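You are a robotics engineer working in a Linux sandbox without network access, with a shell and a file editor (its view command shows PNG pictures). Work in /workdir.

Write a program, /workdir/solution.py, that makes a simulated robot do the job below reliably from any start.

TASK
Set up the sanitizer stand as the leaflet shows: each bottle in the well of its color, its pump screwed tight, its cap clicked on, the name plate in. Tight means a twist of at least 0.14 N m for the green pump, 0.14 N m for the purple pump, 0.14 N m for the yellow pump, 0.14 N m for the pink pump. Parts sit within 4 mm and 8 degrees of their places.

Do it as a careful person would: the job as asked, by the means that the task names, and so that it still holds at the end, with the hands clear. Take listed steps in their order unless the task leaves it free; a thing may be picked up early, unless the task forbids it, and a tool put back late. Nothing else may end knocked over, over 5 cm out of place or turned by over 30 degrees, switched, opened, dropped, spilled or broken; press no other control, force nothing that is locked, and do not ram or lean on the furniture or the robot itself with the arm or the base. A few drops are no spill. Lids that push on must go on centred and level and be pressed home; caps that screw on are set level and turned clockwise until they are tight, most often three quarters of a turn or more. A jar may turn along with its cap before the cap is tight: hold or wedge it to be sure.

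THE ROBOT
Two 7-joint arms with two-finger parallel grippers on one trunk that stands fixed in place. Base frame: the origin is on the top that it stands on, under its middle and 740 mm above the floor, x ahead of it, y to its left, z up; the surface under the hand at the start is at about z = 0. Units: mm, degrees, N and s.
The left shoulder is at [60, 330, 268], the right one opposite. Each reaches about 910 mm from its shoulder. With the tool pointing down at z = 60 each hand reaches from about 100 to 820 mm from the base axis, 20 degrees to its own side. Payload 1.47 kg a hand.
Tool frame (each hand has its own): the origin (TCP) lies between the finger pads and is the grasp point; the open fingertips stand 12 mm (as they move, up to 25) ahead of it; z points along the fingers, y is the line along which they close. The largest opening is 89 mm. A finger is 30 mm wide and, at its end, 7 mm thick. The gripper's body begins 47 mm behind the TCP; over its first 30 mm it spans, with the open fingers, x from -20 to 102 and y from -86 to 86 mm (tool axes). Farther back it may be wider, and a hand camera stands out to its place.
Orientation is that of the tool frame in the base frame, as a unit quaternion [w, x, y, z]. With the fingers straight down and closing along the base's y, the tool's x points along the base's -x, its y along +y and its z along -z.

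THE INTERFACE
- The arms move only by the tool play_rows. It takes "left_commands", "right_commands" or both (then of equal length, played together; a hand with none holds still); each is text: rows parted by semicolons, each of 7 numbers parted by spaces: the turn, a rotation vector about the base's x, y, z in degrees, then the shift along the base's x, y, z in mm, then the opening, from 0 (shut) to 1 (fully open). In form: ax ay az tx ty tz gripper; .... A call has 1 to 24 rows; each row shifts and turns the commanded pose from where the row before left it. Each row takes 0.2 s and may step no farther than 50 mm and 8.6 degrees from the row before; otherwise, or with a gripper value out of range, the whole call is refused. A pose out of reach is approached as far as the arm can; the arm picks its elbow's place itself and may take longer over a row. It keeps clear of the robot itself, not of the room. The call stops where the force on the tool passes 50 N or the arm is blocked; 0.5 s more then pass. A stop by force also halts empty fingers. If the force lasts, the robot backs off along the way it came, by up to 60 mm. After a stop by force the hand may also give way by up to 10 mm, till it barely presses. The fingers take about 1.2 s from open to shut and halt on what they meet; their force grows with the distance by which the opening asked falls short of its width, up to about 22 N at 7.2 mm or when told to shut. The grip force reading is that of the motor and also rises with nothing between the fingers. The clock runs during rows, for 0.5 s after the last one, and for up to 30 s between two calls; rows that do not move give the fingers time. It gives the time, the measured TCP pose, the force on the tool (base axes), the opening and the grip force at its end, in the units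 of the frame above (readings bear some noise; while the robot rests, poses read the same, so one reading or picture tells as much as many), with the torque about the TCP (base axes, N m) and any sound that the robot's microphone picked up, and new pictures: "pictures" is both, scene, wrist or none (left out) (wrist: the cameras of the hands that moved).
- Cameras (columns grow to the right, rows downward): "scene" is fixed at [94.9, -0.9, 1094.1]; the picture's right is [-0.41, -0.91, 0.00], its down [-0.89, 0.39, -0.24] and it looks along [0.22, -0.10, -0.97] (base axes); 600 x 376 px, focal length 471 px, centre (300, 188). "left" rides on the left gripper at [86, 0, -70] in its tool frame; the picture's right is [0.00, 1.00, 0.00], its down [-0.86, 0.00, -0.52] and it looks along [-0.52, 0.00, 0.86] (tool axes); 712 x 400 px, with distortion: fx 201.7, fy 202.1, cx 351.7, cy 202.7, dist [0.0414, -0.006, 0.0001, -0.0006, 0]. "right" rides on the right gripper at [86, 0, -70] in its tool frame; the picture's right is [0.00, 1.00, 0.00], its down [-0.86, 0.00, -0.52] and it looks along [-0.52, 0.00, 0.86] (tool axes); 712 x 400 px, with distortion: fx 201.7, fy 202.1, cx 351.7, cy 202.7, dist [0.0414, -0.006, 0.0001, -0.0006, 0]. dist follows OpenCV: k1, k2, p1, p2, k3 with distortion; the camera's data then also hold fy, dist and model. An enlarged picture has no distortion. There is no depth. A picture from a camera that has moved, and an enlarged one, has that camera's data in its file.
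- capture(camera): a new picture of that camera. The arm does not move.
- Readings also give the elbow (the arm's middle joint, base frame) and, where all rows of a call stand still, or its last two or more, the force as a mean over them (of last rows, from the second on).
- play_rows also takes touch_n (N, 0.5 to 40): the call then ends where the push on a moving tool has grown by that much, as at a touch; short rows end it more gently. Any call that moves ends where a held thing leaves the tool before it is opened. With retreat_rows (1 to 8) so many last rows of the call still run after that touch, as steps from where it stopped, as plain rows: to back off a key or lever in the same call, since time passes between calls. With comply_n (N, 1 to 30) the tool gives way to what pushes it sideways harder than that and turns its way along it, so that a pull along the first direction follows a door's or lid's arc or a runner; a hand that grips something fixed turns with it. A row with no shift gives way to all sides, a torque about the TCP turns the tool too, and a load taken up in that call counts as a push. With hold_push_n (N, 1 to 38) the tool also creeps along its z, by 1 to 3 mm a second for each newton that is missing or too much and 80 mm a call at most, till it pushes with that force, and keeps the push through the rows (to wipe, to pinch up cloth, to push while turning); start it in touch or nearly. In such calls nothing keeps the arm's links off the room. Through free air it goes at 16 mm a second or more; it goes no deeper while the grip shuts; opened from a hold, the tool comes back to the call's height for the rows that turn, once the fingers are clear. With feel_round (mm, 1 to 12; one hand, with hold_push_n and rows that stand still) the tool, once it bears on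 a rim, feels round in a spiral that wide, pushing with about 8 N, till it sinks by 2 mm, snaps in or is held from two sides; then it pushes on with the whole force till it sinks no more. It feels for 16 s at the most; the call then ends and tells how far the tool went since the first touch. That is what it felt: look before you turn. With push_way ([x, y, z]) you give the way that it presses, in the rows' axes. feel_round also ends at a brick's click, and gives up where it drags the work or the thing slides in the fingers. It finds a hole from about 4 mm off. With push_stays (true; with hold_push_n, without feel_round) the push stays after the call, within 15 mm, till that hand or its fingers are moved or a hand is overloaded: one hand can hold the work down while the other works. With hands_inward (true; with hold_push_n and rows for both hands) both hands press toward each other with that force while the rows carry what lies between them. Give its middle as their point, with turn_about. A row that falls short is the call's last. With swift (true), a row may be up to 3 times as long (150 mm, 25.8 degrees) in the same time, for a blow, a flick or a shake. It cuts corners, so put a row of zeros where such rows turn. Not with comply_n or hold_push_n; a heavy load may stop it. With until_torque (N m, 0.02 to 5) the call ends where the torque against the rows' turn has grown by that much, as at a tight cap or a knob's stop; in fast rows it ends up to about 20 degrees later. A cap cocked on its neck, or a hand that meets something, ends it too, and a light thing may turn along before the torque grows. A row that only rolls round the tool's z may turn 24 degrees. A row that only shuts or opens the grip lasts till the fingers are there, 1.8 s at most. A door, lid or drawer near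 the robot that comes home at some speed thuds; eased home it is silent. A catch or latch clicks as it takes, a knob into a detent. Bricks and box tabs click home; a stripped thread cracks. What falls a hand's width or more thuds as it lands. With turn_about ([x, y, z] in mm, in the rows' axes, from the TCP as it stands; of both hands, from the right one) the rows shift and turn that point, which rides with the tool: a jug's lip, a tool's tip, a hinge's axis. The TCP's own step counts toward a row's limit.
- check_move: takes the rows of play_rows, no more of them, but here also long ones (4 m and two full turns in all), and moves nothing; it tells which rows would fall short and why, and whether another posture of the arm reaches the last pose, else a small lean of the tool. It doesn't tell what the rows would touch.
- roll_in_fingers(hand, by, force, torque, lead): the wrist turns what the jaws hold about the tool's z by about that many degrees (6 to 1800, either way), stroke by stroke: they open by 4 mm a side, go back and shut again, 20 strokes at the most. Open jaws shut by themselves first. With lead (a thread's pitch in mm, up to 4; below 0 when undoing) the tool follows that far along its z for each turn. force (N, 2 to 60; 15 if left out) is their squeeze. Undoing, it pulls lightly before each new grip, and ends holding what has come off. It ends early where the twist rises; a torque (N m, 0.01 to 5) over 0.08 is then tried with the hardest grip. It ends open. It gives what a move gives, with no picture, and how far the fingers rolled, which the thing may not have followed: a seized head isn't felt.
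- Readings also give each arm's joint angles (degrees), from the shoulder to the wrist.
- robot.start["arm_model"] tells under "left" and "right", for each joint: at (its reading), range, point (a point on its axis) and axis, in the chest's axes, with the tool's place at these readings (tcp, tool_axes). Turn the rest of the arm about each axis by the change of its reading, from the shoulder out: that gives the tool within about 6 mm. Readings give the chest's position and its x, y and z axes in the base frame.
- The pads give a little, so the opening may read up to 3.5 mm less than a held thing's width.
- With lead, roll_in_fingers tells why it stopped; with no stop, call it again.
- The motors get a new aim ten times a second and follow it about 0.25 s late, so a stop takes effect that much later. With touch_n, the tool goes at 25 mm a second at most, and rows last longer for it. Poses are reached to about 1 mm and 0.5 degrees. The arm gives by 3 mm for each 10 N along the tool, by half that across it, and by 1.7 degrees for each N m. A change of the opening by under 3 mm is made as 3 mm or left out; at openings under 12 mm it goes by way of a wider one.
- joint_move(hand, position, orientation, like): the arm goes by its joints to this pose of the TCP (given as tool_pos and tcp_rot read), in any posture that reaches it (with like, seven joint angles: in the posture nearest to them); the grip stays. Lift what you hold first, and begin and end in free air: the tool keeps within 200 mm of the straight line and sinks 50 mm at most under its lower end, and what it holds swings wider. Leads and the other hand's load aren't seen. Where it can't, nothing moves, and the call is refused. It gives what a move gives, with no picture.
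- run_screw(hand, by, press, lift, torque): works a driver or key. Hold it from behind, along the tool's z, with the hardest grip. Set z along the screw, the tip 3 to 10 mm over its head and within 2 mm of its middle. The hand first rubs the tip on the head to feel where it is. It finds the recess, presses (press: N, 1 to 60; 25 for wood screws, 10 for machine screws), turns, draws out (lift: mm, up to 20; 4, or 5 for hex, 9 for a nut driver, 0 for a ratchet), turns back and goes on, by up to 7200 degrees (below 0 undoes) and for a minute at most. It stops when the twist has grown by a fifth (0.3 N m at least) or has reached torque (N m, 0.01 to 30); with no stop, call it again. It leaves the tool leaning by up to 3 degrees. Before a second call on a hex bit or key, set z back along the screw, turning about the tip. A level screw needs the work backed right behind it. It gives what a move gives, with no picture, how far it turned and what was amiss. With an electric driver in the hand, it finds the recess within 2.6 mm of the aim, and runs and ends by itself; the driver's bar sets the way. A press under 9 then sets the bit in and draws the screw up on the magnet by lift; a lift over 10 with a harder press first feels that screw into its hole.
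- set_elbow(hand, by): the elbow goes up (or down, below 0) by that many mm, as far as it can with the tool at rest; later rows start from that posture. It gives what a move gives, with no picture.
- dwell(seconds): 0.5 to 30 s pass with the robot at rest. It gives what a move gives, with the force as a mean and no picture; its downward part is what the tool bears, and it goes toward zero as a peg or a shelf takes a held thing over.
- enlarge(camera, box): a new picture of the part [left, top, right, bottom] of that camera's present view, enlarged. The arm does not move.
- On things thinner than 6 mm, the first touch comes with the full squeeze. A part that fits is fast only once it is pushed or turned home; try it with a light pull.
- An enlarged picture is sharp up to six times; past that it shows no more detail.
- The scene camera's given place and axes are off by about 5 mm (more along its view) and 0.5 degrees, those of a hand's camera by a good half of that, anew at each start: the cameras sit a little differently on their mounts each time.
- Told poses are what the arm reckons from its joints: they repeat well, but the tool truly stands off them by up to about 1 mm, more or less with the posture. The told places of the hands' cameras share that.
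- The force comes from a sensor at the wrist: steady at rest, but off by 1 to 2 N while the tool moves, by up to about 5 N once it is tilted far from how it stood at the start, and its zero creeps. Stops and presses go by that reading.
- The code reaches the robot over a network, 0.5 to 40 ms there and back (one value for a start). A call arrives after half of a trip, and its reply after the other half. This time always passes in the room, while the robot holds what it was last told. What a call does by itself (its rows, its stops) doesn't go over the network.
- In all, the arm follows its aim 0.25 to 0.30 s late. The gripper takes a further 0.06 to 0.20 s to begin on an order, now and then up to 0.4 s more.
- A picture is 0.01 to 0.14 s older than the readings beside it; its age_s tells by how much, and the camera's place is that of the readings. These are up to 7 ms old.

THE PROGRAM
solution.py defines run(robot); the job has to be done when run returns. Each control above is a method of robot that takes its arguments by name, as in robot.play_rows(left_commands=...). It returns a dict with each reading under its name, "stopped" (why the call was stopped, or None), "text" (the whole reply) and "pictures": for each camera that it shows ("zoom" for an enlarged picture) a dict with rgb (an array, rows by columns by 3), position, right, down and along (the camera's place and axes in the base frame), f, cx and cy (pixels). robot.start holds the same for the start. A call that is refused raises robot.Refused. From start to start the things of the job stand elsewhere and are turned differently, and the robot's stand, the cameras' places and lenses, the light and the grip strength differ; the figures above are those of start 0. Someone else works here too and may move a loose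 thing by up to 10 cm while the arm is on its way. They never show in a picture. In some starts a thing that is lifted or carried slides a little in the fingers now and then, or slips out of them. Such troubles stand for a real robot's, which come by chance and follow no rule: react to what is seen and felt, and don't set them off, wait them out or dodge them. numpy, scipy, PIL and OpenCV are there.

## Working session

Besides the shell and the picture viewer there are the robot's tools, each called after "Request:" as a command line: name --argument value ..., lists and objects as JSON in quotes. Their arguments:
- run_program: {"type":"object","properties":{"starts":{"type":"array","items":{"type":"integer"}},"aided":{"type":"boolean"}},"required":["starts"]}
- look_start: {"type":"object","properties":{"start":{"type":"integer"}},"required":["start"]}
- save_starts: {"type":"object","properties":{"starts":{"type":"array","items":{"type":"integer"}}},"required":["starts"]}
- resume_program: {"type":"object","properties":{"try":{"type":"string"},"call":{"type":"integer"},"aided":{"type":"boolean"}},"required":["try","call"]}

Start 0 reads:
t: 0.0
left_tool_pos: [516.6, 89.6, 289.4]
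left_tcp_rot: [0.0, 0.0, 1.0, 0.0]
left_ft_force: [0.0, 0.0, 0.0]
left_ft_torque: [0.0, 0.0, 0.0]
left_finger_gap: 88.7
left_grasp_force: 0.0
left_joint angles: [5.1, 8.0, 24.5, 98.0, -3.4, 74.7, -149.7]
left_elbow: [145.0, 300.9, 552.0]
right_tool_pos: [377.5, -267.0, 350.2]
right_tcp_rot: [0.0, -0.001, 1.0, 0.0]
right_ft_force: [0.0, 0.0, 0.0]
right_ft_torque: [0.0, 0.0, 0.0]
right_finger_gap: 88.7
right_grasp_force: 0.0
right_joint angles: [73.5, -44.7, -39.9, 122.8, -26.9, 94.0, -139.4]
right_elbow: [41.9, -509.8, 504.8]
chest position: [-0.1, 0.0, 268.0]
chest axes: [[1.0, 0.0004, 0.0], [-0.0004, 1.0, 0.0], [0.0, 0.0, 1.0]]
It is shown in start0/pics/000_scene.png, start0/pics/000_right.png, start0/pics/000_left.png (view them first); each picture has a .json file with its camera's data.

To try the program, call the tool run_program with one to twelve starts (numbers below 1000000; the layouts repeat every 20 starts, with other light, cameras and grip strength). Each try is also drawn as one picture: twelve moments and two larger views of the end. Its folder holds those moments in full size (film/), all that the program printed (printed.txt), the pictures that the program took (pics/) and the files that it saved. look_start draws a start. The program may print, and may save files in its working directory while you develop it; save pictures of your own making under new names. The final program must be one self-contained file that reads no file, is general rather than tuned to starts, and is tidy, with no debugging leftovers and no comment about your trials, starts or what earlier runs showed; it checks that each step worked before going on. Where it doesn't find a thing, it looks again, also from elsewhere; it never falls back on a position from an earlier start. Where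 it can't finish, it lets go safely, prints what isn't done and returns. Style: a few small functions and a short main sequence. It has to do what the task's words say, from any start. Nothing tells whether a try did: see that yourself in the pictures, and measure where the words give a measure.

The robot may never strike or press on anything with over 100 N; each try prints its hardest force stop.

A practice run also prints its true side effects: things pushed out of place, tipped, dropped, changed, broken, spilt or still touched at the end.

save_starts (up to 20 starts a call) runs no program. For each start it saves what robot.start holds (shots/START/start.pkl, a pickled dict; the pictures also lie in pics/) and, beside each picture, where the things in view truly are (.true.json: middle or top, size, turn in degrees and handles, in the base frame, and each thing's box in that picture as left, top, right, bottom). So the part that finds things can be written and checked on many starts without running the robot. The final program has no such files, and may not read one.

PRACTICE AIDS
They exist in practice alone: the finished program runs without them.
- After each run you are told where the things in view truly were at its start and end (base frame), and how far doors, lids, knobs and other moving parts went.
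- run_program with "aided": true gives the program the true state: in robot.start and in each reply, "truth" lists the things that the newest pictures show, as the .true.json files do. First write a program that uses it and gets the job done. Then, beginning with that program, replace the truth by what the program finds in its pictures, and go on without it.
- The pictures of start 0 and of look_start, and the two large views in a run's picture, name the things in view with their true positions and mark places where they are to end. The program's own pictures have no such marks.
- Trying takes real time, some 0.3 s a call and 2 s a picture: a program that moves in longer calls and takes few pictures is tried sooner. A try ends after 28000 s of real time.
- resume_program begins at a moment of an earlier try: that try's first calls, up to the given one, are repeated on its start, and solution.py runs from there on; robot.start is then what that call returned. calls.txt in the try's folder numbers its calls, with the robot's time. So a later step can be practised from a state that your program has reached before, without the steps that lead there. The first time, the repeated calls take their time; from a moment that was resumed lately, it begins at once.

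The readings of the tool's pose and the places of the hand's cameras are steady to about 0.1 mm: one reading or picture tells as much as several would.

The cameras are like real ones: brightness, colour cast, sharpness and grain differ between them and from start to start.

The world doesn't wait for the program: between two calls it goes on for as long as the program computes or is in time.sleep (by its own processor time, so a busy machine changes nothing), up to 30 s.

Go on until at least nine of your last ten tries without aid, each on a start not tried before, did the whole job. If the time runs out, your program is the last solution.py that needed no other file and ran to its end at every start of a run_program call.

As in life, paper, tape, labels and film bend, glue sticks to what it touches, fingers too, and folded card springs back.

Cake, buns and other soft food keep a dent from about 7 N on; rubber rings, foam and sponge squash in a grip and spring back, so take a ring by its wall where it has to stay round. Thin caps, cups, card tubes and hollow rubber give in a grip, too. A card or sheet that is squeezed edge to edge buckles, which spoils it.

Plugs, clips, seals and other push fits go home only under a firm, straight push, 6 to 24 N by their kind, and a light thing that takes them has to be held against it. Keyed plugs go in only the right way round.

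```bash
cd /workdir; ls -laR . | head -50; cat start0/pics/*.json; nproc; free -g; python3 -c "import cv2, scipy, numpy; print(cv2.__version__, scipy.__version__, numpy.__version__)"
```

```text
.:
total 16
drwxr-xr-x  4 agent agent 4096 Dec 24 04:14 .
drwxr-xr-x 22 root  root  4096 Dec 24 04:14 ..
drwxr-xr-x  2 agent agent 4096 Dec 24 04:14 pics
drwxr-xr-x  3 agent agent 4096 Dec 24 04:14 start0

./pics:
total 8
drwxr-xr-x 2 agent agent 4096 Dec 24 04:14 .
drwxr-xr-x 4 agent agent 4096 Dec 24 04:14 ..

./start0:
total 12
drwxr-xr-x 3 agent agent 4096 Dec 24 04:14 .
drwxr-xr-x 4 agent agent 4096 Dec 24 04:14 ..
drwxr-xr-x 2 agent agent 4096 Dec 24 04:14 pics

./start0/pics:
total 1184
drwxr-xr-x 2 agent agent   4096 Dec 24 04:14 .
drwxr-xr-x 3 agent agent   4096 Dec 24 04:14 ..
-rw-r--r-- 1 agent agent    267 Jan  1  1970 000_left.json
-rw-r--r-- 1 agent agent 434921 Jan  1  1970 000_left.png
-rw-r--r-- 1 agent agent    273 Jan  1  1970 000_right.json
-rw-r--r-- 1 agent agent 404275 Jan  1  1970 000_right.png
-rw-r--r-- 1 agent agent    194 Jan  1  1970 000_scene.json
-rw-r--r-- 1 agent agent 347265 Jan  1  1970 000_scene.png
{"position": [429.9, 89.4, 359.2], "right": [0.0, 1.0, -0.0009], "down": [0.8557, 0.0004, 0.5175], "along": [0.5175, -0.0007, -0.8557], "f": 201.7, "cx": 351.7, "cy": 202.7, "fy": 202.1, "dist": [0.0414, -0.006, 0.0001, -0.0006, 0], "model": "radial", "age_s": 0.034}{"position": [291.8, -265.0, 421.2], "right": [-0.0017, 1.0, -0.0013], "down": [0.8563, 0.0021, 0.5165], "along": [0.5165, -0.0003, -0.8563], "f": 201.7, "cx": 351.7, "cy": 202.7, "fy": 202.1, "dist": [0.0414, -0.006, 0.0001, -0.0006, 0], "model": "radial", "age_s": 0.035}{"position": [94.9, -0.9, 1094.1], "right": [-0.4061, -0.9138, 0.0], "down": [-0.8878, 0.3945, -0.237], "along": [0.2166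, -0.0962, -0.9715], "f": 470.8, "cx": 300.0, "cy": 188.0, "age_s": 0.076}2
               total        used        free      shared  buff/cache   available
Mem:               3           0           3           0           0           3
Swap:              0           0           0
4.12.0 1.16.1 2.3.5
```

View /workdir/start0/pics/000_scene.png

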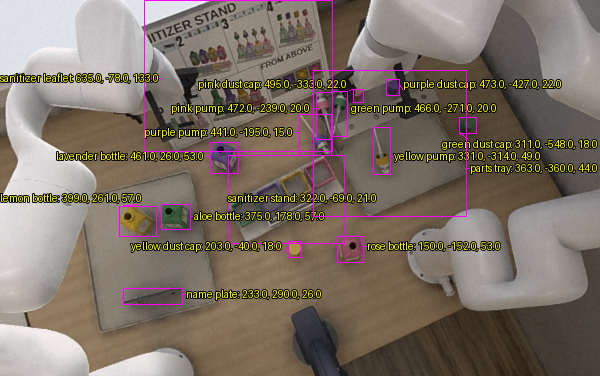

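View /workdir/start0/pics/000_right.png

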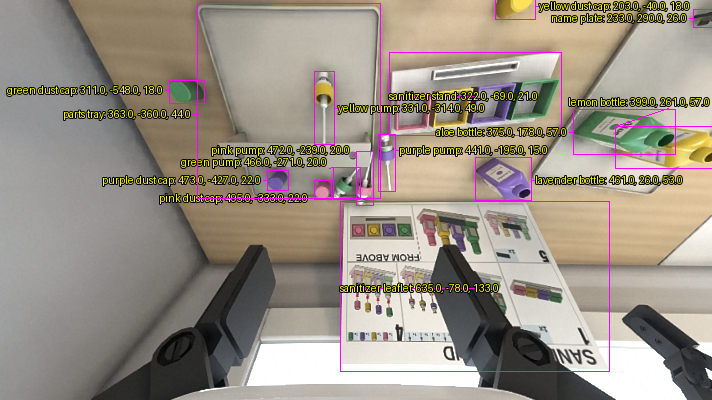

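View /workdir/start0/pics/000_left.png

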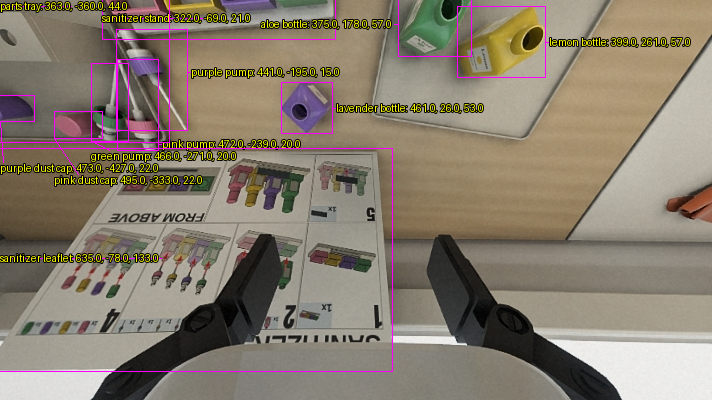

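Request:
save_starts --starts '[0,1,2,3,4,5,6,7,8,9,10,11,12,13,14,15,16,17,18,19]'

```text
shots/0: start.pkl, pics/000_scene.true.json, pics/000_right.true.json, pics/000_left.true.json
shots/1: start.pkl, pics/000_scene.true.json, pics/000_right.true.json, pics/000_left.true.json
shots/2: start.pkl, pics/000_scene.true.json, pics/000_right.true.json, pics/000_left.true.json
shots/3: start.pkl, pics/000_scene.true.json, pics/000_right.true.json, pics/000_left.true.json
shots/4: start.pkl, pics/000_scene.true.json, pics/000_right.true.json, pics/000_left.true.json
shots/5: start.pkl, pics/000_scene.true.json, pics/000_right.true.json, pics/000_left.true.json
shots/6: start.pkl, pics/000_scene.true.json, pics/000_right.true.json, pics/000_left.true.json
shots/7: start.pkl, pics/000_scene.true.json, pics/000_right.true.json, pics/000_left.true.json
shots/8: start.pkl, pics/000_scene.true.json, pics/000_right.true.json, pics/000_left.true.json
shots/9: start.pkl, pics/000_scene.true.json, pics/000_right.true.json, pics/000_left.true.json
shots/10: start.pkl, pics/000_scene.true.json, pics/000_right.true.json, pics/000_left.true.json
shots/11: start.pkl, pics/000_scene.true.json, pics/000_right.true.json, pics/000_left.true.json
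shots/12: start.pkl, pics/000_scene.true.json, pics/000_right.true.json, pics/000_left.true.json
shots/13: start.pkl, pics/000_scene.true.json, pics/000_right.true.json, pics/000_left.true.json
shots/14: start.pkl, pics/000_scene.true.json, pics/000_right.true.json, pics/000_left.true.json
shots/15: start.pkl, pics/000_scene.true.json, pics/000_right.true.json, pics/000_left.true.json
shots/16: start.pkl, pics/000_scene.true.json, pics/000_right.true.json, pics/000_left.true.json
shots/17: start.pkl, pics/000_scene.true.json, pics/000_right.true.json, pics/000_left.true.json
shots/18: start.pkl, pics/000_scene.true.json, pics/000_right.true.json, pics/000_left.true.json
shots/19: start.pkl, pics/000_scene.true.json, pics/000_right.true.json, pics/000_left.true.json
```

```bash
cd /workdir; ls -R shots | head -30; cat shots/0/pics/*scene.true.json
```

```text
shots:
0
1
10
11
12
13
14
15
16
17
18
19
2
3
4
5
6
7
8
9

shots/0:
pics
start.pkl

shots/0/pics:
000_left.json
000_left.png
000_left.true.json
{"time_s": 0.0, "things": [{"name": "sanitizer stand", "centre": [322.0, -69.0, 21.0], "size": [260.0, 102.0, 42.0], "yaw": -86.0, "tilt": 0, "foot_top_z": [0.0, 42.0], "box": [228, 155, 344, 243]}, {"name": "aloe bottle", "centre": [375.0, 178.0, 57.0], "size": [44.0, 44.0, 106.0], "yaw": -114.0, "tilt": 0, "foot_top_z": [4.0, 110.0], "box": [161, 204, 190, 229]}, {"name": "lavender bottle", "centre": [461.0, 26.0, 53.0], "size": [44.0, 44.0, 106.0], "yaw": -136.0, "tilt": 0, "foot_top_z": [0.0, 106.0], "box": [210, 142, 238, 173]}, {"name": "lemon bottle", "centre": [399.0, 261.0, 57.0], "size": [44.0, 44.0, 106.0], "yaw": -147.0, "tilt": 0, "foot_top_z": [4.0, 110.0], "box": [119, 206, 156, 236]}, {"name": "rose bottle", "centre": [150.0, -152.0, 53.0], "size": [44.0, 44.0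, 106.0], "yaw": -12.0, "tilt": 0, "foot_top_z": [0.0, 106.0], "box": [337, 236, 363, 262]}, {"name": "name plate", "centre": [233.0, 290.0, 26.0], "size": [120.0, 4.0, 40.0], "yaw": -99.0, "tilt": 0, "foot_top_z": [6.0, 46.0], "box": [123, 288, 182, 304]}, {"name": "green pump", "centre": [466.0, -271.0, 20.0], "size": [32.0, 32.0, 123.0], "yaw": -127.0, "tilt": 90, "foot_top_z": [2.0, 38.0], "box": [332, 91, 347, 136]}, {"name": "green dust cap", "centre": [311.0, -548.0, 18.0], "size": [31.0, 31.0, 36.0], "yaw": 122.0, "tilt": 0, "foot_top_z": [0.0, 36.0], "box": [459, 117, 476, 133]}, {"name": "purple pump", "centre": [441.0, -195.0, 15.0], "size": [32.0, 32.0, 123.0], "yaw": 99.0, "tilt": 89, "foot_top_z": [-8.0, 39.0], "box": [299, 114, 331, 155]}, {"name": "purple dust cap", "centre": [473.0, -427.0, 22.0], "size": [31.0, 31.0, 36.0], "yaw": -74.0, "tilt": 0, "foot_top_z": [4.0, 40.0], "box": [386, 79, 399, 95]}, {"name": "yellow pump", "centre": [331.0, -314.0, 49.0], "size": [32.0, 32.0, 123.0], "yaw": -45.0, "tilt": 131, "foot_top_z": [-8.0, 106.0], "box": [373, 127, 390, 174]}, {"name": "yellow dust cap", "centre": [203.0, -40.0, 18.0], "size": [31.0, 31.0, 36.0], "yaw": 34.0, "tilt": 0, "foot_top_z": [0.0, 36.0], "box": [288, 241, 301, 257]}, {"name": "pink pump", "centre": [472.0, -239.0, 20.0], "size": [32.0, 32.0, 123.0], "yaw": -100.0, "tilt": 90, "foot_top_z": [-3.0, 43.0], "box": [316, 92, 332, 139]}, {"name": "pink dust cap", "centre": [495.0, -333.0, 22.0], "size": [31.0, 31.0, 36.0], "yaw": -112.0, "tilt": 0, "foot_top_z": [4.0, 40.0], "box": [353, 89, 363, 102]}, {"name": "sanitizer leaflet", "centre": [635.0, -78.0, 133.0], "size": [420.0, 193.0, 265.0], "yaw": -90.0, "tilt": 0, "foot_top_z": [0.0, 265.0], "box": [144, 0, 332, 151]}, {"name": "parts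 tray", "centre": [363.0, -360.0, 44.0], "size": [270.0, 320.0, 88.0], "yaw": -90.0, "tilt": 0, "foot_top_z": [0.0, 88.0], "box": [313, 70, 466, 216]}]}
```

```bash
cd /workdir; cat > /tmp/a.py <<'E'
import json,pickle,glob
for s in range(20):
    th={}
    for f in glob.glob(f'shots/{s}/pics/*.true.json'):
        for t in json.load(open(f))['things']: th[t['name']]=t
    print('---',s)
    for n,t in sorted(th.items(),key=lambda kv:kv[0].split()[-1]):
        print(' ',n,[int(x) for x in t['centre']],[int(x) for x in t['size']],int(t['yaw']),t['tilt'],{k:v for k,v in t.items() if k not in('name','centre','size','yaw','tilt','box','foot_top_z')} or '', end=';')
    print()
E
python3 /tmp/a.py; python3 -c "
import pickle
d=pickle.load(open('/workdir/shots/0/start.pkl','rb'))
for k,v in d.items():
    if k!='pictures': print(k,v)
print({k:list(v) for k,v in d['pictures'].items()})
"
```

```text
--- 0
  aloe bottle [375, 178, 57] [44, 44, 106] -114 0 ;  lavender bottle [461, 26, 53] [44, 44, 106] -136 0 ;  lemon bottle [399, 261, 57] [44, 44, 106] -147 0 ;  rose bottle [150, -152, 53] [44, 44, 106] -12 0 ;  green dust cap [311, -548, 18] [31, 31, 36] 122 0 ;  purple dust cap [473, -427, 22] [31, 31, 36] -74 0 ;  yellow dust cap [203, -40, 18] [31, 31, 36] 34 0 ;  pink dust cap [495, -333, 22] [31, 31, 36] -112 0 ;  sanitizer leaflet [635, -78, 133] [420, 193, 265] -90 0 ;  name plate [233, 290, 26] [120, 4, 40] -99 0 ;  green pump [466, -271, 20] [32, 32, 123] -127 90 ;  purple pump [441, -195, 15] [32, 32, 123] 99 89 ;  yellow pump [331, -314, 49] [32, 32, 123] -45 131 ;  pink pump [472, -239, 20] [32, 32, 123] -100 90 ;  sanitizer stand [322, -69, 21] [260, 102, 42] -86 0 ;  parts tray [363, -360, 44] [270, 320, 88] -90 0 ;
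--- 1
  aloe bottle [496, 455, 57] [44, 44, 106] 88 0 ;  lavender bottle [187, 24, 53] [44, 44, 106] -87 0 ;  lemon bottle [472, 362, 57] [44, 44, 106] -172 0 ;  rose bottle [164, 207, 53] [44, 44, 106] 59 0 ;  green dust cap [480, -181, 22] [31, 31, 36] -110 0 ;  purple dust cap [237, -173, 22] [31, 31, 36] 33 0 ;  yellow dust cap [159, -80, 18] [31, 31, 36] -160 0 ;  pink dust cap [448, -77, 18] [31, 31, 36] 137 0 ;  sanitizer leaflet [633, 45, 133] [420, 193, 265] -90 0 ;  name plate [253, 350, 26] [120, 4, 40] -90 0 ;  green pump [295, -348, 18] [32, 32, 123] 98 87 ;  purple pump [297, -284, 18] [32, 32, 123] 103 87 ;  yellow pump [372, -385, 17] [32, 32, 123] -5 92 ;  pink pump [475, -266, 18] [32, 32, 123] -135 87 ;  sanitizer stand [318, 35, 21] [260, 102, 42] -89 0 ;  parts tray [363, -260, 44] [270, 320, 88] -90 0 ;
--- 2
  aloe bottle [444, 119, 53] [44, 44, 106] 171 0 ;  lavender bottle [290, 504, 57] [44, 44, 106] -149 0 ;  lemon bottle [440, 426, 57] [44, 44, 106] 68 0 ;  rose bottle [154, 263, 53] [44, 44, 106] 69 0 ;  green dust cap [322, -424, 18] [31, 31, 36] -117 0 ;  purple dust cap [133, -134, 18] [31, 31, 36] -91 0 ;  yellow dust cap [126, -235, 18] [31, 31, 36] 24 0 ;  pink dust cap [486, 2, 18] [31, 31, 36] -6 0 ;  name plate [226, 417, 26] [120, 4, 40] -92 0 ;  green pump [437, -103, 18] [32, 32, 123] 106 87 ;  purple pump [449, -192, 18] [32, 32, 123] 45 87 ;  yellow pump [453, -303, 18] [32, 32, 123] -140 87 ;  pink pump [400, 1, 26] [32, 32, 123] -80 66 ;  sanitizer stand [315, 112, 21] [260, 102, 42] -89 0 ;  parts tray [336, 413, 8] [270, 320, 16] -92 0 ;
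--- 3
  aloe bottle [453, 147, 53] [44, 44, 106] -179 0 ;  lavender bottle [292, 264, 57] [44, 44, 106] 39 0 ;  lemon bottle [425, 422, 57] [44, 44, 106] -61 0 ;  rose bottle [130, 31, 53] [44, 44, 106] 6 0 ;  green dust cap [202, -47, 18] [31, 31, 36] 64 0 ;  purple dust cap [508, -431, 18] [31, 31, 36] -47 0 ;  yellow dust cap [493, 21, 18] [31, 31, 36] 128 0 ;  pink dust cap [444, -78, 18] [31, 31, 36] 73 0 ;  sanitizer leaflet [633, 45, 133] [420, 193, 265] -90 0 ;  name plate [229, 363, 26] [120, 4, 40] -88 0 ;  green pump [447, -250, 18] [32, 32, 123] 172 87 ;  purple pump [284, -225, 18] [32, 32, 123] 84 87 ;  yellow pump [269, -342, 18] [32, 32, 123] -55 87 ;  pink pump [336, -359, 18] [32, 32, 123] 116 87 ;  sanitizer stand [313, 50, 21] [260, 102, 42] -91 0 ;  parts tray [363, -260, 44] [270, 320, 88] -90 0 ;
--- 4
  aloe bottle [436, 77, 53] [44, 44, 106] -26 0 ;  lavender bottle [490, 399, 57] [44, 44, 106] 126 0 ;  lemon bottle [352, 442, 57] [44, 44, 106] -36 0 ;  rose bottle [137, 83, 53] [44, 44, 106] 99 0 ;  green dust cap [211, -125, 22] [31, 31, 36] -42 0 ;  purple dust cap [154, -194, 18] [31, 31, 36] -5 0 ;  yellow dust cap [488, 7, 18] [31, 31, 36] -51 0 ;  pink dust cap [416, -231, 22] [31, 31, 36] -35 0 ;  sanitizer leaflet [633, 95, 133] [420, 193, 265] -90 0 ;  name plate [253, 400, 26] [120, 4, 40] -90 0 ;  green pump [283, -165, 28] [32, 32, 123] 42 106 ;  purple pump [454, -295, 20] [32, 32, 123] 111 77 ;  yellow pump [458, -448, 15] [32, 32, 123] -176 89 ;  pink pump [265, -29, 18] [32, 32, 123] -1 90 ;  sanitizer stand [309, 96, 21] [260, 102, 42] -99 0 ;  parts tray [363, 400, 8] [270, 320, 16] -90 0 ;
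--- 5
  aloe bottle [427, 119, 53] [44, 44, 106] -114 0 ;  lavender bottle [85, 133, 53] [44, 44, 106] -53 0 ;  lemon bottle [415, 443, 57] [44, 44, 106] -139 0 ;  rose bottle [263, 286, 57] [44, 44, 106] 19 0 ;  green dust cap [400, -289, 22] [31, 31, 36] 178 0 ;  purple dust cap [177, -213, 22] [31, 31, 36] -165 0 ;  yellow dust cap [86, -225, 18] [31, 31, 36] 24 0 ;  pink dust cap [301, -349, 22] [31, 31, 36] -58 0 ;  sanitizer leaflet [583, 45, 133] [420, 193, 265] -90 0 ;  name plate [182, 382, 26] [120, 4, 40] -96 0 ;  green pump [217, -303, 20] [32, 32, 123] 21 90 ;  purple pump [219, -289, 23] [32, 32, 123] 98 97 ;  yellow pump [367, -391, 28] [32, 32, 123] -150 106 ;  pink pump [420, -210, 18] [32, 32, 123] 124 87 ;  sanitizer stand [265, 64, 21] [260, 102, 42] -88 0 ;  parts tray [313, -260, 44] [270, 320, 88] -90 0 ;
--- 6
  aloe bottle [349, 215, 57] [44, 44, 106] -143 0 ;  lavender bottle [492, 229, 57] [44, 44, 106] -97 0 ;  lemon bottle [102, 167, 53] [44, 44, 106] -174 0 ;  rose bottle [460, 322, 57] [44, 44, 106] 104 0 ;  green dust cap [481, -333, 22] [31, 31, 36] 73 0 ;  purple dust cap [137, -191, 18] [31, 31, 36] -103 0 ;  yellow dust cap [214, -32, 18] [31, 31, 36] 67 0 ;  pink dust cap [248, -535, 18] [31, 31, 36] 110 0 ;  sanitizer leaflet [633, -5, 133] [420, 193, 265] -90 0 ;  name plate [253, 300, 26] [120, 4, 40] -90 0 ;  green pump [514, -129, 16] [32, 32, 123] 19 90 ;  purple pump [484, -414, 18] [32, 32, 123] -170 87 ;  yellow pump [268, -349, 18] [32, 32, 123] -75 87 ;  pink pump [310, -532, 15] [32, 32, 123] -113 89 ;  sanitizer stand [341, 9, 21] [260, 102, 42] -88 0 ;  parts tray [363, -310, 44] [270, 320, 88] -90 0 ;
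--- 7
  aloe bottle [456, 238, 57] [44, 44, 106] 17 0 ;  lavender bottle [287, 345, 57] [44, 44, 106] -161 0 ;  lemon bottle [453, 103, 53] [44, 44, 106] 9 0 ;  green dust cap [210, -251, 22] [31, 31, 36] -143 0 ;  purple dust cap [460, -355, 22] [31, 31, 36] 139 0 ;  yellow dust cap [419, -266, 22] [31, 31, 36] 8 0 ;  pink dust cap [290, -383, 22] [31, 31, 36] -174 0 ;  sanitizer leaflet [633, -5, 133] [420, 193, 265] -90 0 ;  name plate [231, 310, 26] [120, 4, 40] -87 0 ;  green pump [425, -210, 19] [32, 32, 123] -147 89 ;  purple pump [188, 78, 24] [32, 32, 123] 39 106 ;  yellow pump [226, -437, 20] [32, 32, 123] 138 90 ;  pink pump [473, 6, 24] [32, 32, 123] 31 106 ;  sanitizer stand [321, -19, 21] [260, 102, 42] -98 0 ;  parts tray [341, 315, 8] [270, 320, 16] -87 0 ;
--- 8
  aloe bottle [175, 190, 53] [44, 44, 106] -119 0 ;  lavender bottle [335, 355, 57] [44, 44, 106] -111 0 ;  lemon bottle [438, 190, 53] [44, 44, 106] -139 0 ;  rose bottle [471, 375, 57] [44, 44, 106] -133 0 ;  green dust cap [206, 99, 18] [31, 31, 36] 100 0 ;  purple dust cap [476, -193, 22] [31, 31, 36] -140 0 ;  yellow dust cap [276, -380, 18] [31, 31, 36] 180 0 ;  pink dust cap [278, -303, 22] [31, 31, 36] 113 0 ;  sanitizer leaflet [633, 95, 133] [420, 193, 265] -90 0 ;  name plate [232, 406, 26] [120, 4, 40] -86 0 ;  green pump [280, -181, 18] [32, 32, 123] -165 87 ;  purple pump [434, -361, 51] [32, 32, 123] -123 35 ;  yellow pump [470, -290, 18] [32, 32, 123] -175 87 ;  pink pump [494, 6, 24] [32, 32, 123] 93 106 ;  sanitizer stand [338, 95, 21] [260, 102, 42] -90 0 ;  parts tray [363, -210, 44] [270, 320, 88] -90 0 ;
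--- 9
  aloe bottle [155, -96, 53] [44, 44, 106] 95 0 ;  lavender bottle [294, 87, 57] [44, 44, 106] 99 0 ;  lemon bottle [454, 104, 57] [44, 44, 106] -115 0 ;  rose bottle [447, -209, 53] [44, 44, 106] 86 0 ;  green dust cap [142, -406, 18] [31, 31, 36] 39 0 ;  purple dust cap [449, -494, 22] [31, 31, 36] 59 0 ;  yellow dust cap [226, -345, 18] [31, 31, 36] 159 0 ;  pink dust cap [232, -131, 18] [31, 31, 36] 173 0 ;  sanitizer leaflet [633, -205, 133] [420, 193, 265] -90 0 ;  name plate [253, 100, 26] [120, 4, 40] -90 0 ;  green pump [343, -715, 16] [32, 32, 123] -106 90 ;  purple pump [185, -615, 18] [32, 32, 123] 62 87 ;  yellow pump [356, -454, 18] [32, 32, 123] -66 87 ;  pink pump [491, -585, 18] [32, 32, 123] -114 87 ;  sanitizer stand [332, -192, 21] [260, 102, 42] -96 0 ;  parts tray [363, 100, 8] [270, 320, 16] -90 0 ;
--- 10
  aloe bottle [459, 409, 57] [44, 44, 106] 91 0 ;  lavender bottle [391, 312, 57] [44, 44, 106] 17 0 ;  lemon bottle [307, 309, 57] [44, 44, 106] 0 0 ;  rose bottle [160, 232, 53] [44, 44, 106] 5 0 ;  green dust cap [473, -9, 18] [31, 31, 36] -75 0 ;  purple dust cap [458, -311, 22] [31, 31, 36] 51 0 ;  yellow dust cap [224, 59, 18] [31, 31, 36] 109 0 ;  pink dust cap [92, -65, 18] [31, 31, 36] 13 0 ;  sanitizer leaflet [633, 95, 133] [420, 193, 265] -90 0 ;  name plate [232, 413, 26] [120, 4, 40] -91 0 ;  green pump [248, -45, 15] [32, 32, 123] 81 89 ;  purple pump [449, 19, 24] [32, 32, 123] 167 106 ;  yellow pump [345, -251, 18] [32, 32, 123] -137 87 ;  pink pump [449, -103, 18] [32, 32, 123] -12 87 ;  sanitizer stand [338, 95, 21] [260, 102, 42] -90 0 ;  parts tray [363, -210, 44] [270, 320, 88] -90 0 ;
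--- 11
  aloe bottle [427, -88, 53] [44, 44, 106] 120 0 ;  lavender bottle [248, 255, 57] [44, 44, 106] -40 0 ;  lemon bottle [110, 238, 53] [44, 44, 106] 8 0 ;  rose bottle [409, 38, 53] [44, 44, 106] -146 0 ;  green dust cap [215, -362, 22] [31, 31, 36] 80 0 ;  purple dust cap [478, -557, 18] [31, 31, 36] 93 0 ;  yellow dust cap [187, 32, 18] [31, 31, 36] -155 0 ;  pink dust cap [454, -161, 18] [31, 31, 36] 92 0 ;  sanitizer leaflet [583, -55, 133] [420, 193, 265] -90 0 ;  name plate [184, 250, 26] [120, 4, 40] -86 0 ;  green pump [383, -114, 24] [32, 32, 123] 12 106 ;  purple pump [238, -444, 18] [32, 32, 123] 8 87 ;  yellow pump [228, -301, 20] [32, 32, 123] -100 90 ;  pink pump [422, -440, 18] [32, 32, 123] -169 87 ;  sanitizer stand [288, -55, 21] [260, 102, 42] -90 0 ;  parts tray [313, -360, 44] [270, 320, 88] -90 0 ;
--- 12
  aloe bottle [140, 98, 53] [44, 44, 106] 143 0 ;  lavender bottle [197, 220, 53] [44, 44, 106] 163 0 ;  lemon bottle [414, 478, 57] [44, 44, 106] 131 0 ;  rose bottle [257, 531, 57] [44, 44, 106] 3 0 ;  green dust cap [104, -19, 18] [31, 31, 36] -33 0 ;  purple dust cap [408, -229, 22] [31, 31, 36] -161 0 ;  yellow dust cap [406, 38, 18] [31, 31, 36] -171 0 ;  pink dust cap [104, -111, 18] [31, 31, 36] -99 0 ;  sanitizer leaflet [583, 95, 133] [420, 193, 265] -90 0 ;  name plate [178, 429, 26] [120, 4, 40] -94 0 ;  green pump [211, -206, 18] [32, 32, 123] -172 87 ;  purple pump [458, 9, 16] [32, 32, 123] 166 90 ;  yellow pump [444, -329, 18] [32, 32, 123] -162 87 ;  pink pump [321, -134, 18] [32, 32, 123] 44 87 ;  sanitizer stand [310, 107, 21] [260, 102, 42] -93 0 ;  parts tray [313, -210, 44] [270, 320, 88] -90 0 ;
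--- 13
  aloe bottle [411, 360, 57] [44, 44, 106] 95 0 ;  lavender bottle [334, 273, 57] [44, 44, 106] -61 0 ;  lemon bottle [430, 435, 57] [44, 44, 106] 19 0 ;  rose bottle [202, 137, 53] [44, 44, 106] 21 0 ;  green dust cap [450, 112, 18] [31, 31, 36] -84 0 ;  purple dust cap [242, -342, 22] [31, 31, 36] 31 0 ;  yellow dust cap [467, -19, 18] [31, 31, 36] 151 0 ;  pink dust cap [195, -62, 18] [31, 31, 36] -91 0 ;  sanitizer leaflet [633, 45, 133] [420, 193, 265] -90 0 ;  name plate [230, 339, 26] [120, 4, 40] -87 0 ;  green pump [334, -288, 53] [32, 32, 123] 125 137 ;  purple pump [500, -505, 16] [32, 32, 123] 128 90 ;  yellow pump [296, -227, 18] [32, 32, 123] -155 87 ;  pink pump [463, -222, 18] [32, 32, 123] 135 86 ;  sanitizer stand [330, 52, 21] [260, 102, 42] -86 0 ;  parts tray [349, -249, 44] [270, 320, 88] -84 0 ;
--- 14
  aloe bottle [331, 284, 57] [44, 44, 106] -43 0 ;  lavender bottle [335, 451, 57] [44, 44, 106] -14 0 ;  lemon bottle [488, 349, 57] [44, 44, 106] -100 0 ;  rose bottle [192, 156, 53] [44, 44, 106] -173 0 ;  green dust cap [483, 8, 18] [31, 31, 36] -28 0 ;  purple dust cap [480, -256, 22] [31, 31, 36] -17 0 ;  yellow dust cap [479, 79, 18] [31, 31, 36] 146 0 ;  pink dust cap [202, 29, 18] [31, 31, 36] 61 0 ;  sanitizer leaflet [633, 45, 133] [420, 193, 265] -90 0 ;  name plate [248, 351, 26] [120, 4, 40] -89 0 ;  green pump [301, -294, 20] [32, 32, 123] 0 90 ;  purple pump [246, -192, 19] [32, 32, 123] -141 89 ;  yellow pump [425, -181, 18] [32, 32, 123] 131 87 ;  pink pump [327, -285, 18] [32, 32, 123] 18 87 ;  sanitizer stand [334, 54, 21] [260, 102, 42] -91 0 ;  parts tray [363, -260, 44] [270, 320, 88] -90 0 ;
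--- 15
  aloe bottle [148, 434, 53] [44, 44, 106] 155 0 ;  lavender bottle [494, 418, 57] [44, 44, 106] 9 0 ;  lemon bottle [467, 344, 57] [44, 44, 106] -99 0 ;  rose bottle [328, 394, 57] [44, 44, 106] 127 0 ;  green dust cap [438, -437, 18] [31, 31, 36] 148 0 ;  purple dust cap [480, -132, 22] [31, 31, 36] 5 0 ;  yellow dust cap [258, -96, 22] [31, 31, 36] -30 0 ;  pink dust cap [250, -295, 22] [31, 31, 36] -24 0 ;  sanitizer leaflet [633, 95, 133] [420, 193, 265] -90 0 ;  name plate [253, 400, 26] [120, 4, 40] -90 0 ;  green pump [230, -285, 38] [32, 32, 123] -95 116 ;  purple pump [229, 10, 15] [32, 32, 123] 155 88 ;  yellow pump [500, -43, 15] [32, 32, 123] 12 89 ;  pink pump [349, -244, 18] [32, 32, 123] 139 87 ;  sanitizer stand [314, 107, 21] [260, 102, 42] -91 0 ;  parts tray [363, -210, 44] [270, 320, 88] -90 0 ;
--- 16
  aloe bottle [427, 261, 53] [44, 44, 106] 108 0 ;  lavender bottle [219, 569, 57] [44, 44, 106] 90 0 ;  lemon bottle [399, 363, 57] [44, 44, 106] 18 0 ;  rose bottle [416, 86, 53] [44, 44, 106] -2 0 ;  green dust cap [410, -198, 22] [31, 31, 36] 102 0 ;  purple dust cap [384, -288, 22] [31, 31, 36] 159 0 ;  yellow dust cap [399, -102, 22] [31, 31, 36] 82 0 ;  pink dust cap [88, 114, 18] [31, 31, 36] 170 0 ;  sanitizer leaflet [583, 145, 133] [420, 193, 265] -90 0 ;  name plate [178, 461, 26] [120, 4, 40] -91 0 ;  green pump [241, -119, 20] [32, 32, 123] -50 90 ;  purple pump [183, -219, 18] [32, 32, 123] 79 87 ;  yellow pump [209, -281, 20] [32, 32, 123] 52 90 ;  pink pump [289, -50, 18] [32, 32, 123] 38 87 ;  sanitizer stand [287, 162, 21] [260, 102, 42] -91 0 ;  parts tray [304, -183, 44] [270, 320, 88] -92 0 ;
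--- 17
  aloe bottle [81, 226, 53] [44, 44, 106] 142 0 ;  lavender bottle [418, 57, 53] [44, 44, 106] -136 0 ;  lemon bottle [407, 351, 57] [44, 44, 106] -132 0 ;  rose bottle [439, -43, 53] [44, 44, 106] 142 0 ;  green dust cap [194, -366, 22] [31, 31, 36] 1 0 ;  purple dust cap [415, -370, 22] [31, 31, 36] 155 0 ;  yellow dust cap [298, -573, 18] [31, 31, 36] -45 0 ;  pink dust cap [274, -305, 22] [31, 31, 36] -107 0 ;  sanitizer leaflet [583, -55, 133] [420, 193, 265] -90 0 ;  name plate [203, 250, 26] [120, 4, 40] -90 0 ;  green pump [429, -264, 20] [32, 32, 123] -136 90 ;  purple pump [496, -86, 47] [32, 32, 123] -158 133 ;  yellow pump [328, -489, 73] [32, 32, 123] -113 3 ;  pink pump [244, -55, 42] [32, 32, 123] 88 83 ;  sanitizer stand [304, -57, 21] [260, 102, 42] -92 0 ;  parts tray [292, -362, 44] [270, 320, 88] -89 0 ;
--- 18
  aloe bottle [447, 363, 57] [44, 44, 106] -56 0 ;  lavender bottle [186, 98, 53] [44, 44, 106] 102 0 ;  lemon bottle [344, 371, 57] [44, 44, 106] -25 0 ;  rose bottle [182, 6, 53] [44, 44, 106] 83 0 ;  green dust cap [437, 33, 18] [31, 31, 36] -137 0 ;  purple dust cap [236, -298, 22] [31, 31, 36] -84 0 ;  yellow dust cap [170, -122, 18] [31, 31, 36] -29 0 ;  pink dust cap [321, -322, 22] [31, 31, 36] 56 0 ;  sanitizer leaflet [633, -5, 133] [420, 193, 265] -90 0 ;  name plate [228, 327, 26] [120, 4, 40] -99 0 ;  green pump [501, -318, 18] [32, 32, 123] -97 87 ;  purple pump [393, -160, 15] [32, 32, 123] 83 88 ;  yellow pump [289, -242, 18] [32, 32, 123] 8 87 ;  pink pump [234, -240, 20] [32, 32, 123] -18 90 ;  sanitizer stand [329, -8, 21] [260, 102, 42] -92 0 ;  parts tray [363, -310, 44] [270, 320, 88] -90 0 ;
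--- 19
  aloe bottle [337, 361, 57] [44, 44, 106] 75 0 ;  lavender bottle [187, 17, 53] [44, 44, 106] 51 0 ;  lemon bottle [457, 30, 53] [44, 44, 106] -130 0 ;  rose bottle [121, 214, 53] [44, 44, 106] 41 0 ;  green dust cap [123, -174, 18] [31, 31, 36] -102 0 ;  purple dust cap [465, -111, 18] [31, 31, 36] -92 0 ;  yellow dust cap [459, -214, 22] [31, 31, 36] 110 0 ;  pink dust cap [218, -63, 18] [31, 31, 36] 152 0 ;  sanitizer leaflet [633, -5, 133] [420, 193, 265] -90 0 ;  name plate [253, 300, 26] [120, 4, 40] -90 0 ;  green pump [335, -284, 20] [32, 32, 123] 106 90 ;  purple pump [506, -315, 18] [32, 32, 123] -10 87 ;  yellow pump [208, -101, 24] [32, 32, 123] 25 106 ;  pink pump [458, -441, 28] [32, 32, 123] -12 106 ;  sanitizer stand [338, -5, 21] [260, 102, 42] -90 0 ;  parts tray [363, -310, 44] [270, 320, 88] -90 0 ;
stopped None
text t: 0.0
left_tool_pos: [516.6, 89.6, 289.4]
left_tcp_rot: [0.0, 0.0, 1.0, 0.0]
left_ft_force: [0.0, 0.0, 0.0]
left_ft_torque: [0.0, 0.0, 0.0]
left_finger_gap: 88.7
left_grasp_force: 0.0
left_joint angles: [5.1, 8.0, 24.5, 98.0, -3.4, 74.7, -149.7]
left_elbow: [145.0, 300.9, 552.0]
right_tool_pos: [377.5, -267.0, 350.2]
right_tcp_rot: [0.0, -0.001, 1.0, 0.0]
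right_ft_force: [0.0, 0.0, 0.0]
right_ft_torque: [0.0, 0.0, 0.0]
right_finger_gap: 88.7
right_grasp_force: 0.0
right_joint angles: [73.5, -44.7, -39.9, 122.8, -26.9, 94.0, -139.4]
right_elbow: [41.9, -509.8, 504.8]
chest position: [-0.1, 0.0, 268.0]
chest axes: [[1.0, 0.0004, 0.0], [-0.0004, 1.0, 0.0], [0.0, 0.0, 1.0]]
t 0.0
left_tool_pos [516.6, 89.6, 289.4]
left_tcp_rot [0.0, 0.0, 1.0, 0.0]
left_ft_force [0.0, 0.0, 0.0]
left_ft_torque [0.0, 0.0, 0.0]
left_finger_gap 88.7
left_grasp_force 0.0
left_joint angles [5.1, 8.0, 24.5, 98.0, -3.4, 74.7, -149.7]
left_elbow [145.0, 300.9, 552.0]
right_tool_pos [377.5, -267.0, 350.2]
right_tcp_rot [0.0, -0.001, 1.0, 0.0]
right_ft_force [0.0, 0.0, 0.0]
right_ft_torque [0.0, 0.0, 0.0]
right_finger_gap 88.7
right_grasp_force 0.0
right_joint angles [73.5, -44.7, -39.9, 122.8, -26.9, 94.0, -139.4]
right_elbow [41.9, -509.8, 504.8]
chest position [-0.1, 0.0, 268.0]
chest axes [[1.0, 0.0004, 0.0], [-0.0004, 1.0, 0.0], [0.0, 0.0, 1.0]]
arm_model {'left': {'at': [5.09, 7.96, 24.48, 98.01, -3.42, 74.73, -149.74], 'range': [[-175.0, 175.0], [-116.0, 118.0], [-175.0, 175.0], [-3.0, 181.0], [-175.0, 175.0], [-95.0, 178.0], [-175.0, 175.0]], 'point': [[60.0, 330.0, 0.0], [60.0, 330.0, 0.0], [100.4, 326.4, 290.2], [145.6, 300.5, 283.6], [450.9, 127.7, 268.2], [450.9, 127.7, 268.2], [516.6, 89.4, 171.3]], 'axis': [[0.0, 0.0, -1.0], [0.0887, 0.9961, 0.0], [-0.1379, 0.0123, -0.9904], [0.4895, 0.8701, -0.0574], [-0.8334, 0.4862, 0.2628], [0.504, 0.8637, 0.0002], [-0.0007, 0.0002, 1.0]], 'slides': [False, False, False, False, False, False, False], 'tcp': [516.7, 89.4, 21.5], 'tool_axes': [[-1.0, 0.0001, -0.0007], [0.0001, 1.0, -0.0002], [0.0007, -0.0002, -1.0]]}, 'right': {'at': [73.47, -44.73, -39.94, 122.77, -26.94, 94.01, -139.38], 'range': [[-175.0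, 175.0], [-116.0, 118.0], [-175.0, 175.0], [-3.0, 181.0], [-175.0, 175.0], [-95.0, 178.0], [-175.0, 175.0]], 'point': [[60.0, -330.0, 0.0], [60.0, -330.0, 0.0], [1.3, -527.7, 208.2], [41.8, -509.9, 236.5], [320.0, -316.7, 329.2], [320.0, -316.7, 329.2], [377.6, -267.2, 232.1]], 'axis': [[0.0, 0.0, 1.0], [-0.9587, 0.2845, 0.0], [-0.2002, -0.6747, 0.7104], [-0.6053, 0.6554, 0.4518], [0.7562, 0.6507, 0.0692], [-0.6523, 0.758, -0.0002], [-0.0005, -0.0006, -1.0]], 'slides': [False, False, False, False, False, False, False], 'tcp': [377.5, -267.3, 82.3], 'tool_axes': [[-1.0, -0.0016, 0.0005], [-0.0016, 1.0, -0.0006], [-0.0005, -0.0006, -1.0]]}}
{'scene': ['position', 'right', 'down', 'along', 'f', 'cx', 'cy', 'age_s', 'rgb'], 'right': ['position', 'right', 'down', 'along', 'f', 'cx', 'cy', 'fy', 'dist', 'model', 'age_s', 'rgb'], 'left': ['position', 'right', 'down', 'along', 'f', 'cx', 'cy', 'fy', 'dist', 'model', 'age_s', 'rgb']}
```

```bash
cd /workdir; mkdir -p v; cat > /tmp/b.py <<'E'
import pickle,numpy as np,cv2
for g in range(4):
    ims=[pickle.load(open(f'shots/{s}/start.pkl','rb'))['pictures']['scene']['rgb'] for s in range(g*6,min(20,g*6+6))]
    while len(ims)<6: ims.append(ims[0]*0)
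    m=np.vstack([np.hstack(ims[i:i+3]) for i in (0,3)])
    cv2.imwrite(f'v/m{g}.png',m[:,:,::-1])
E
python3 /tmp/b.py
```

```text
(no output)
```

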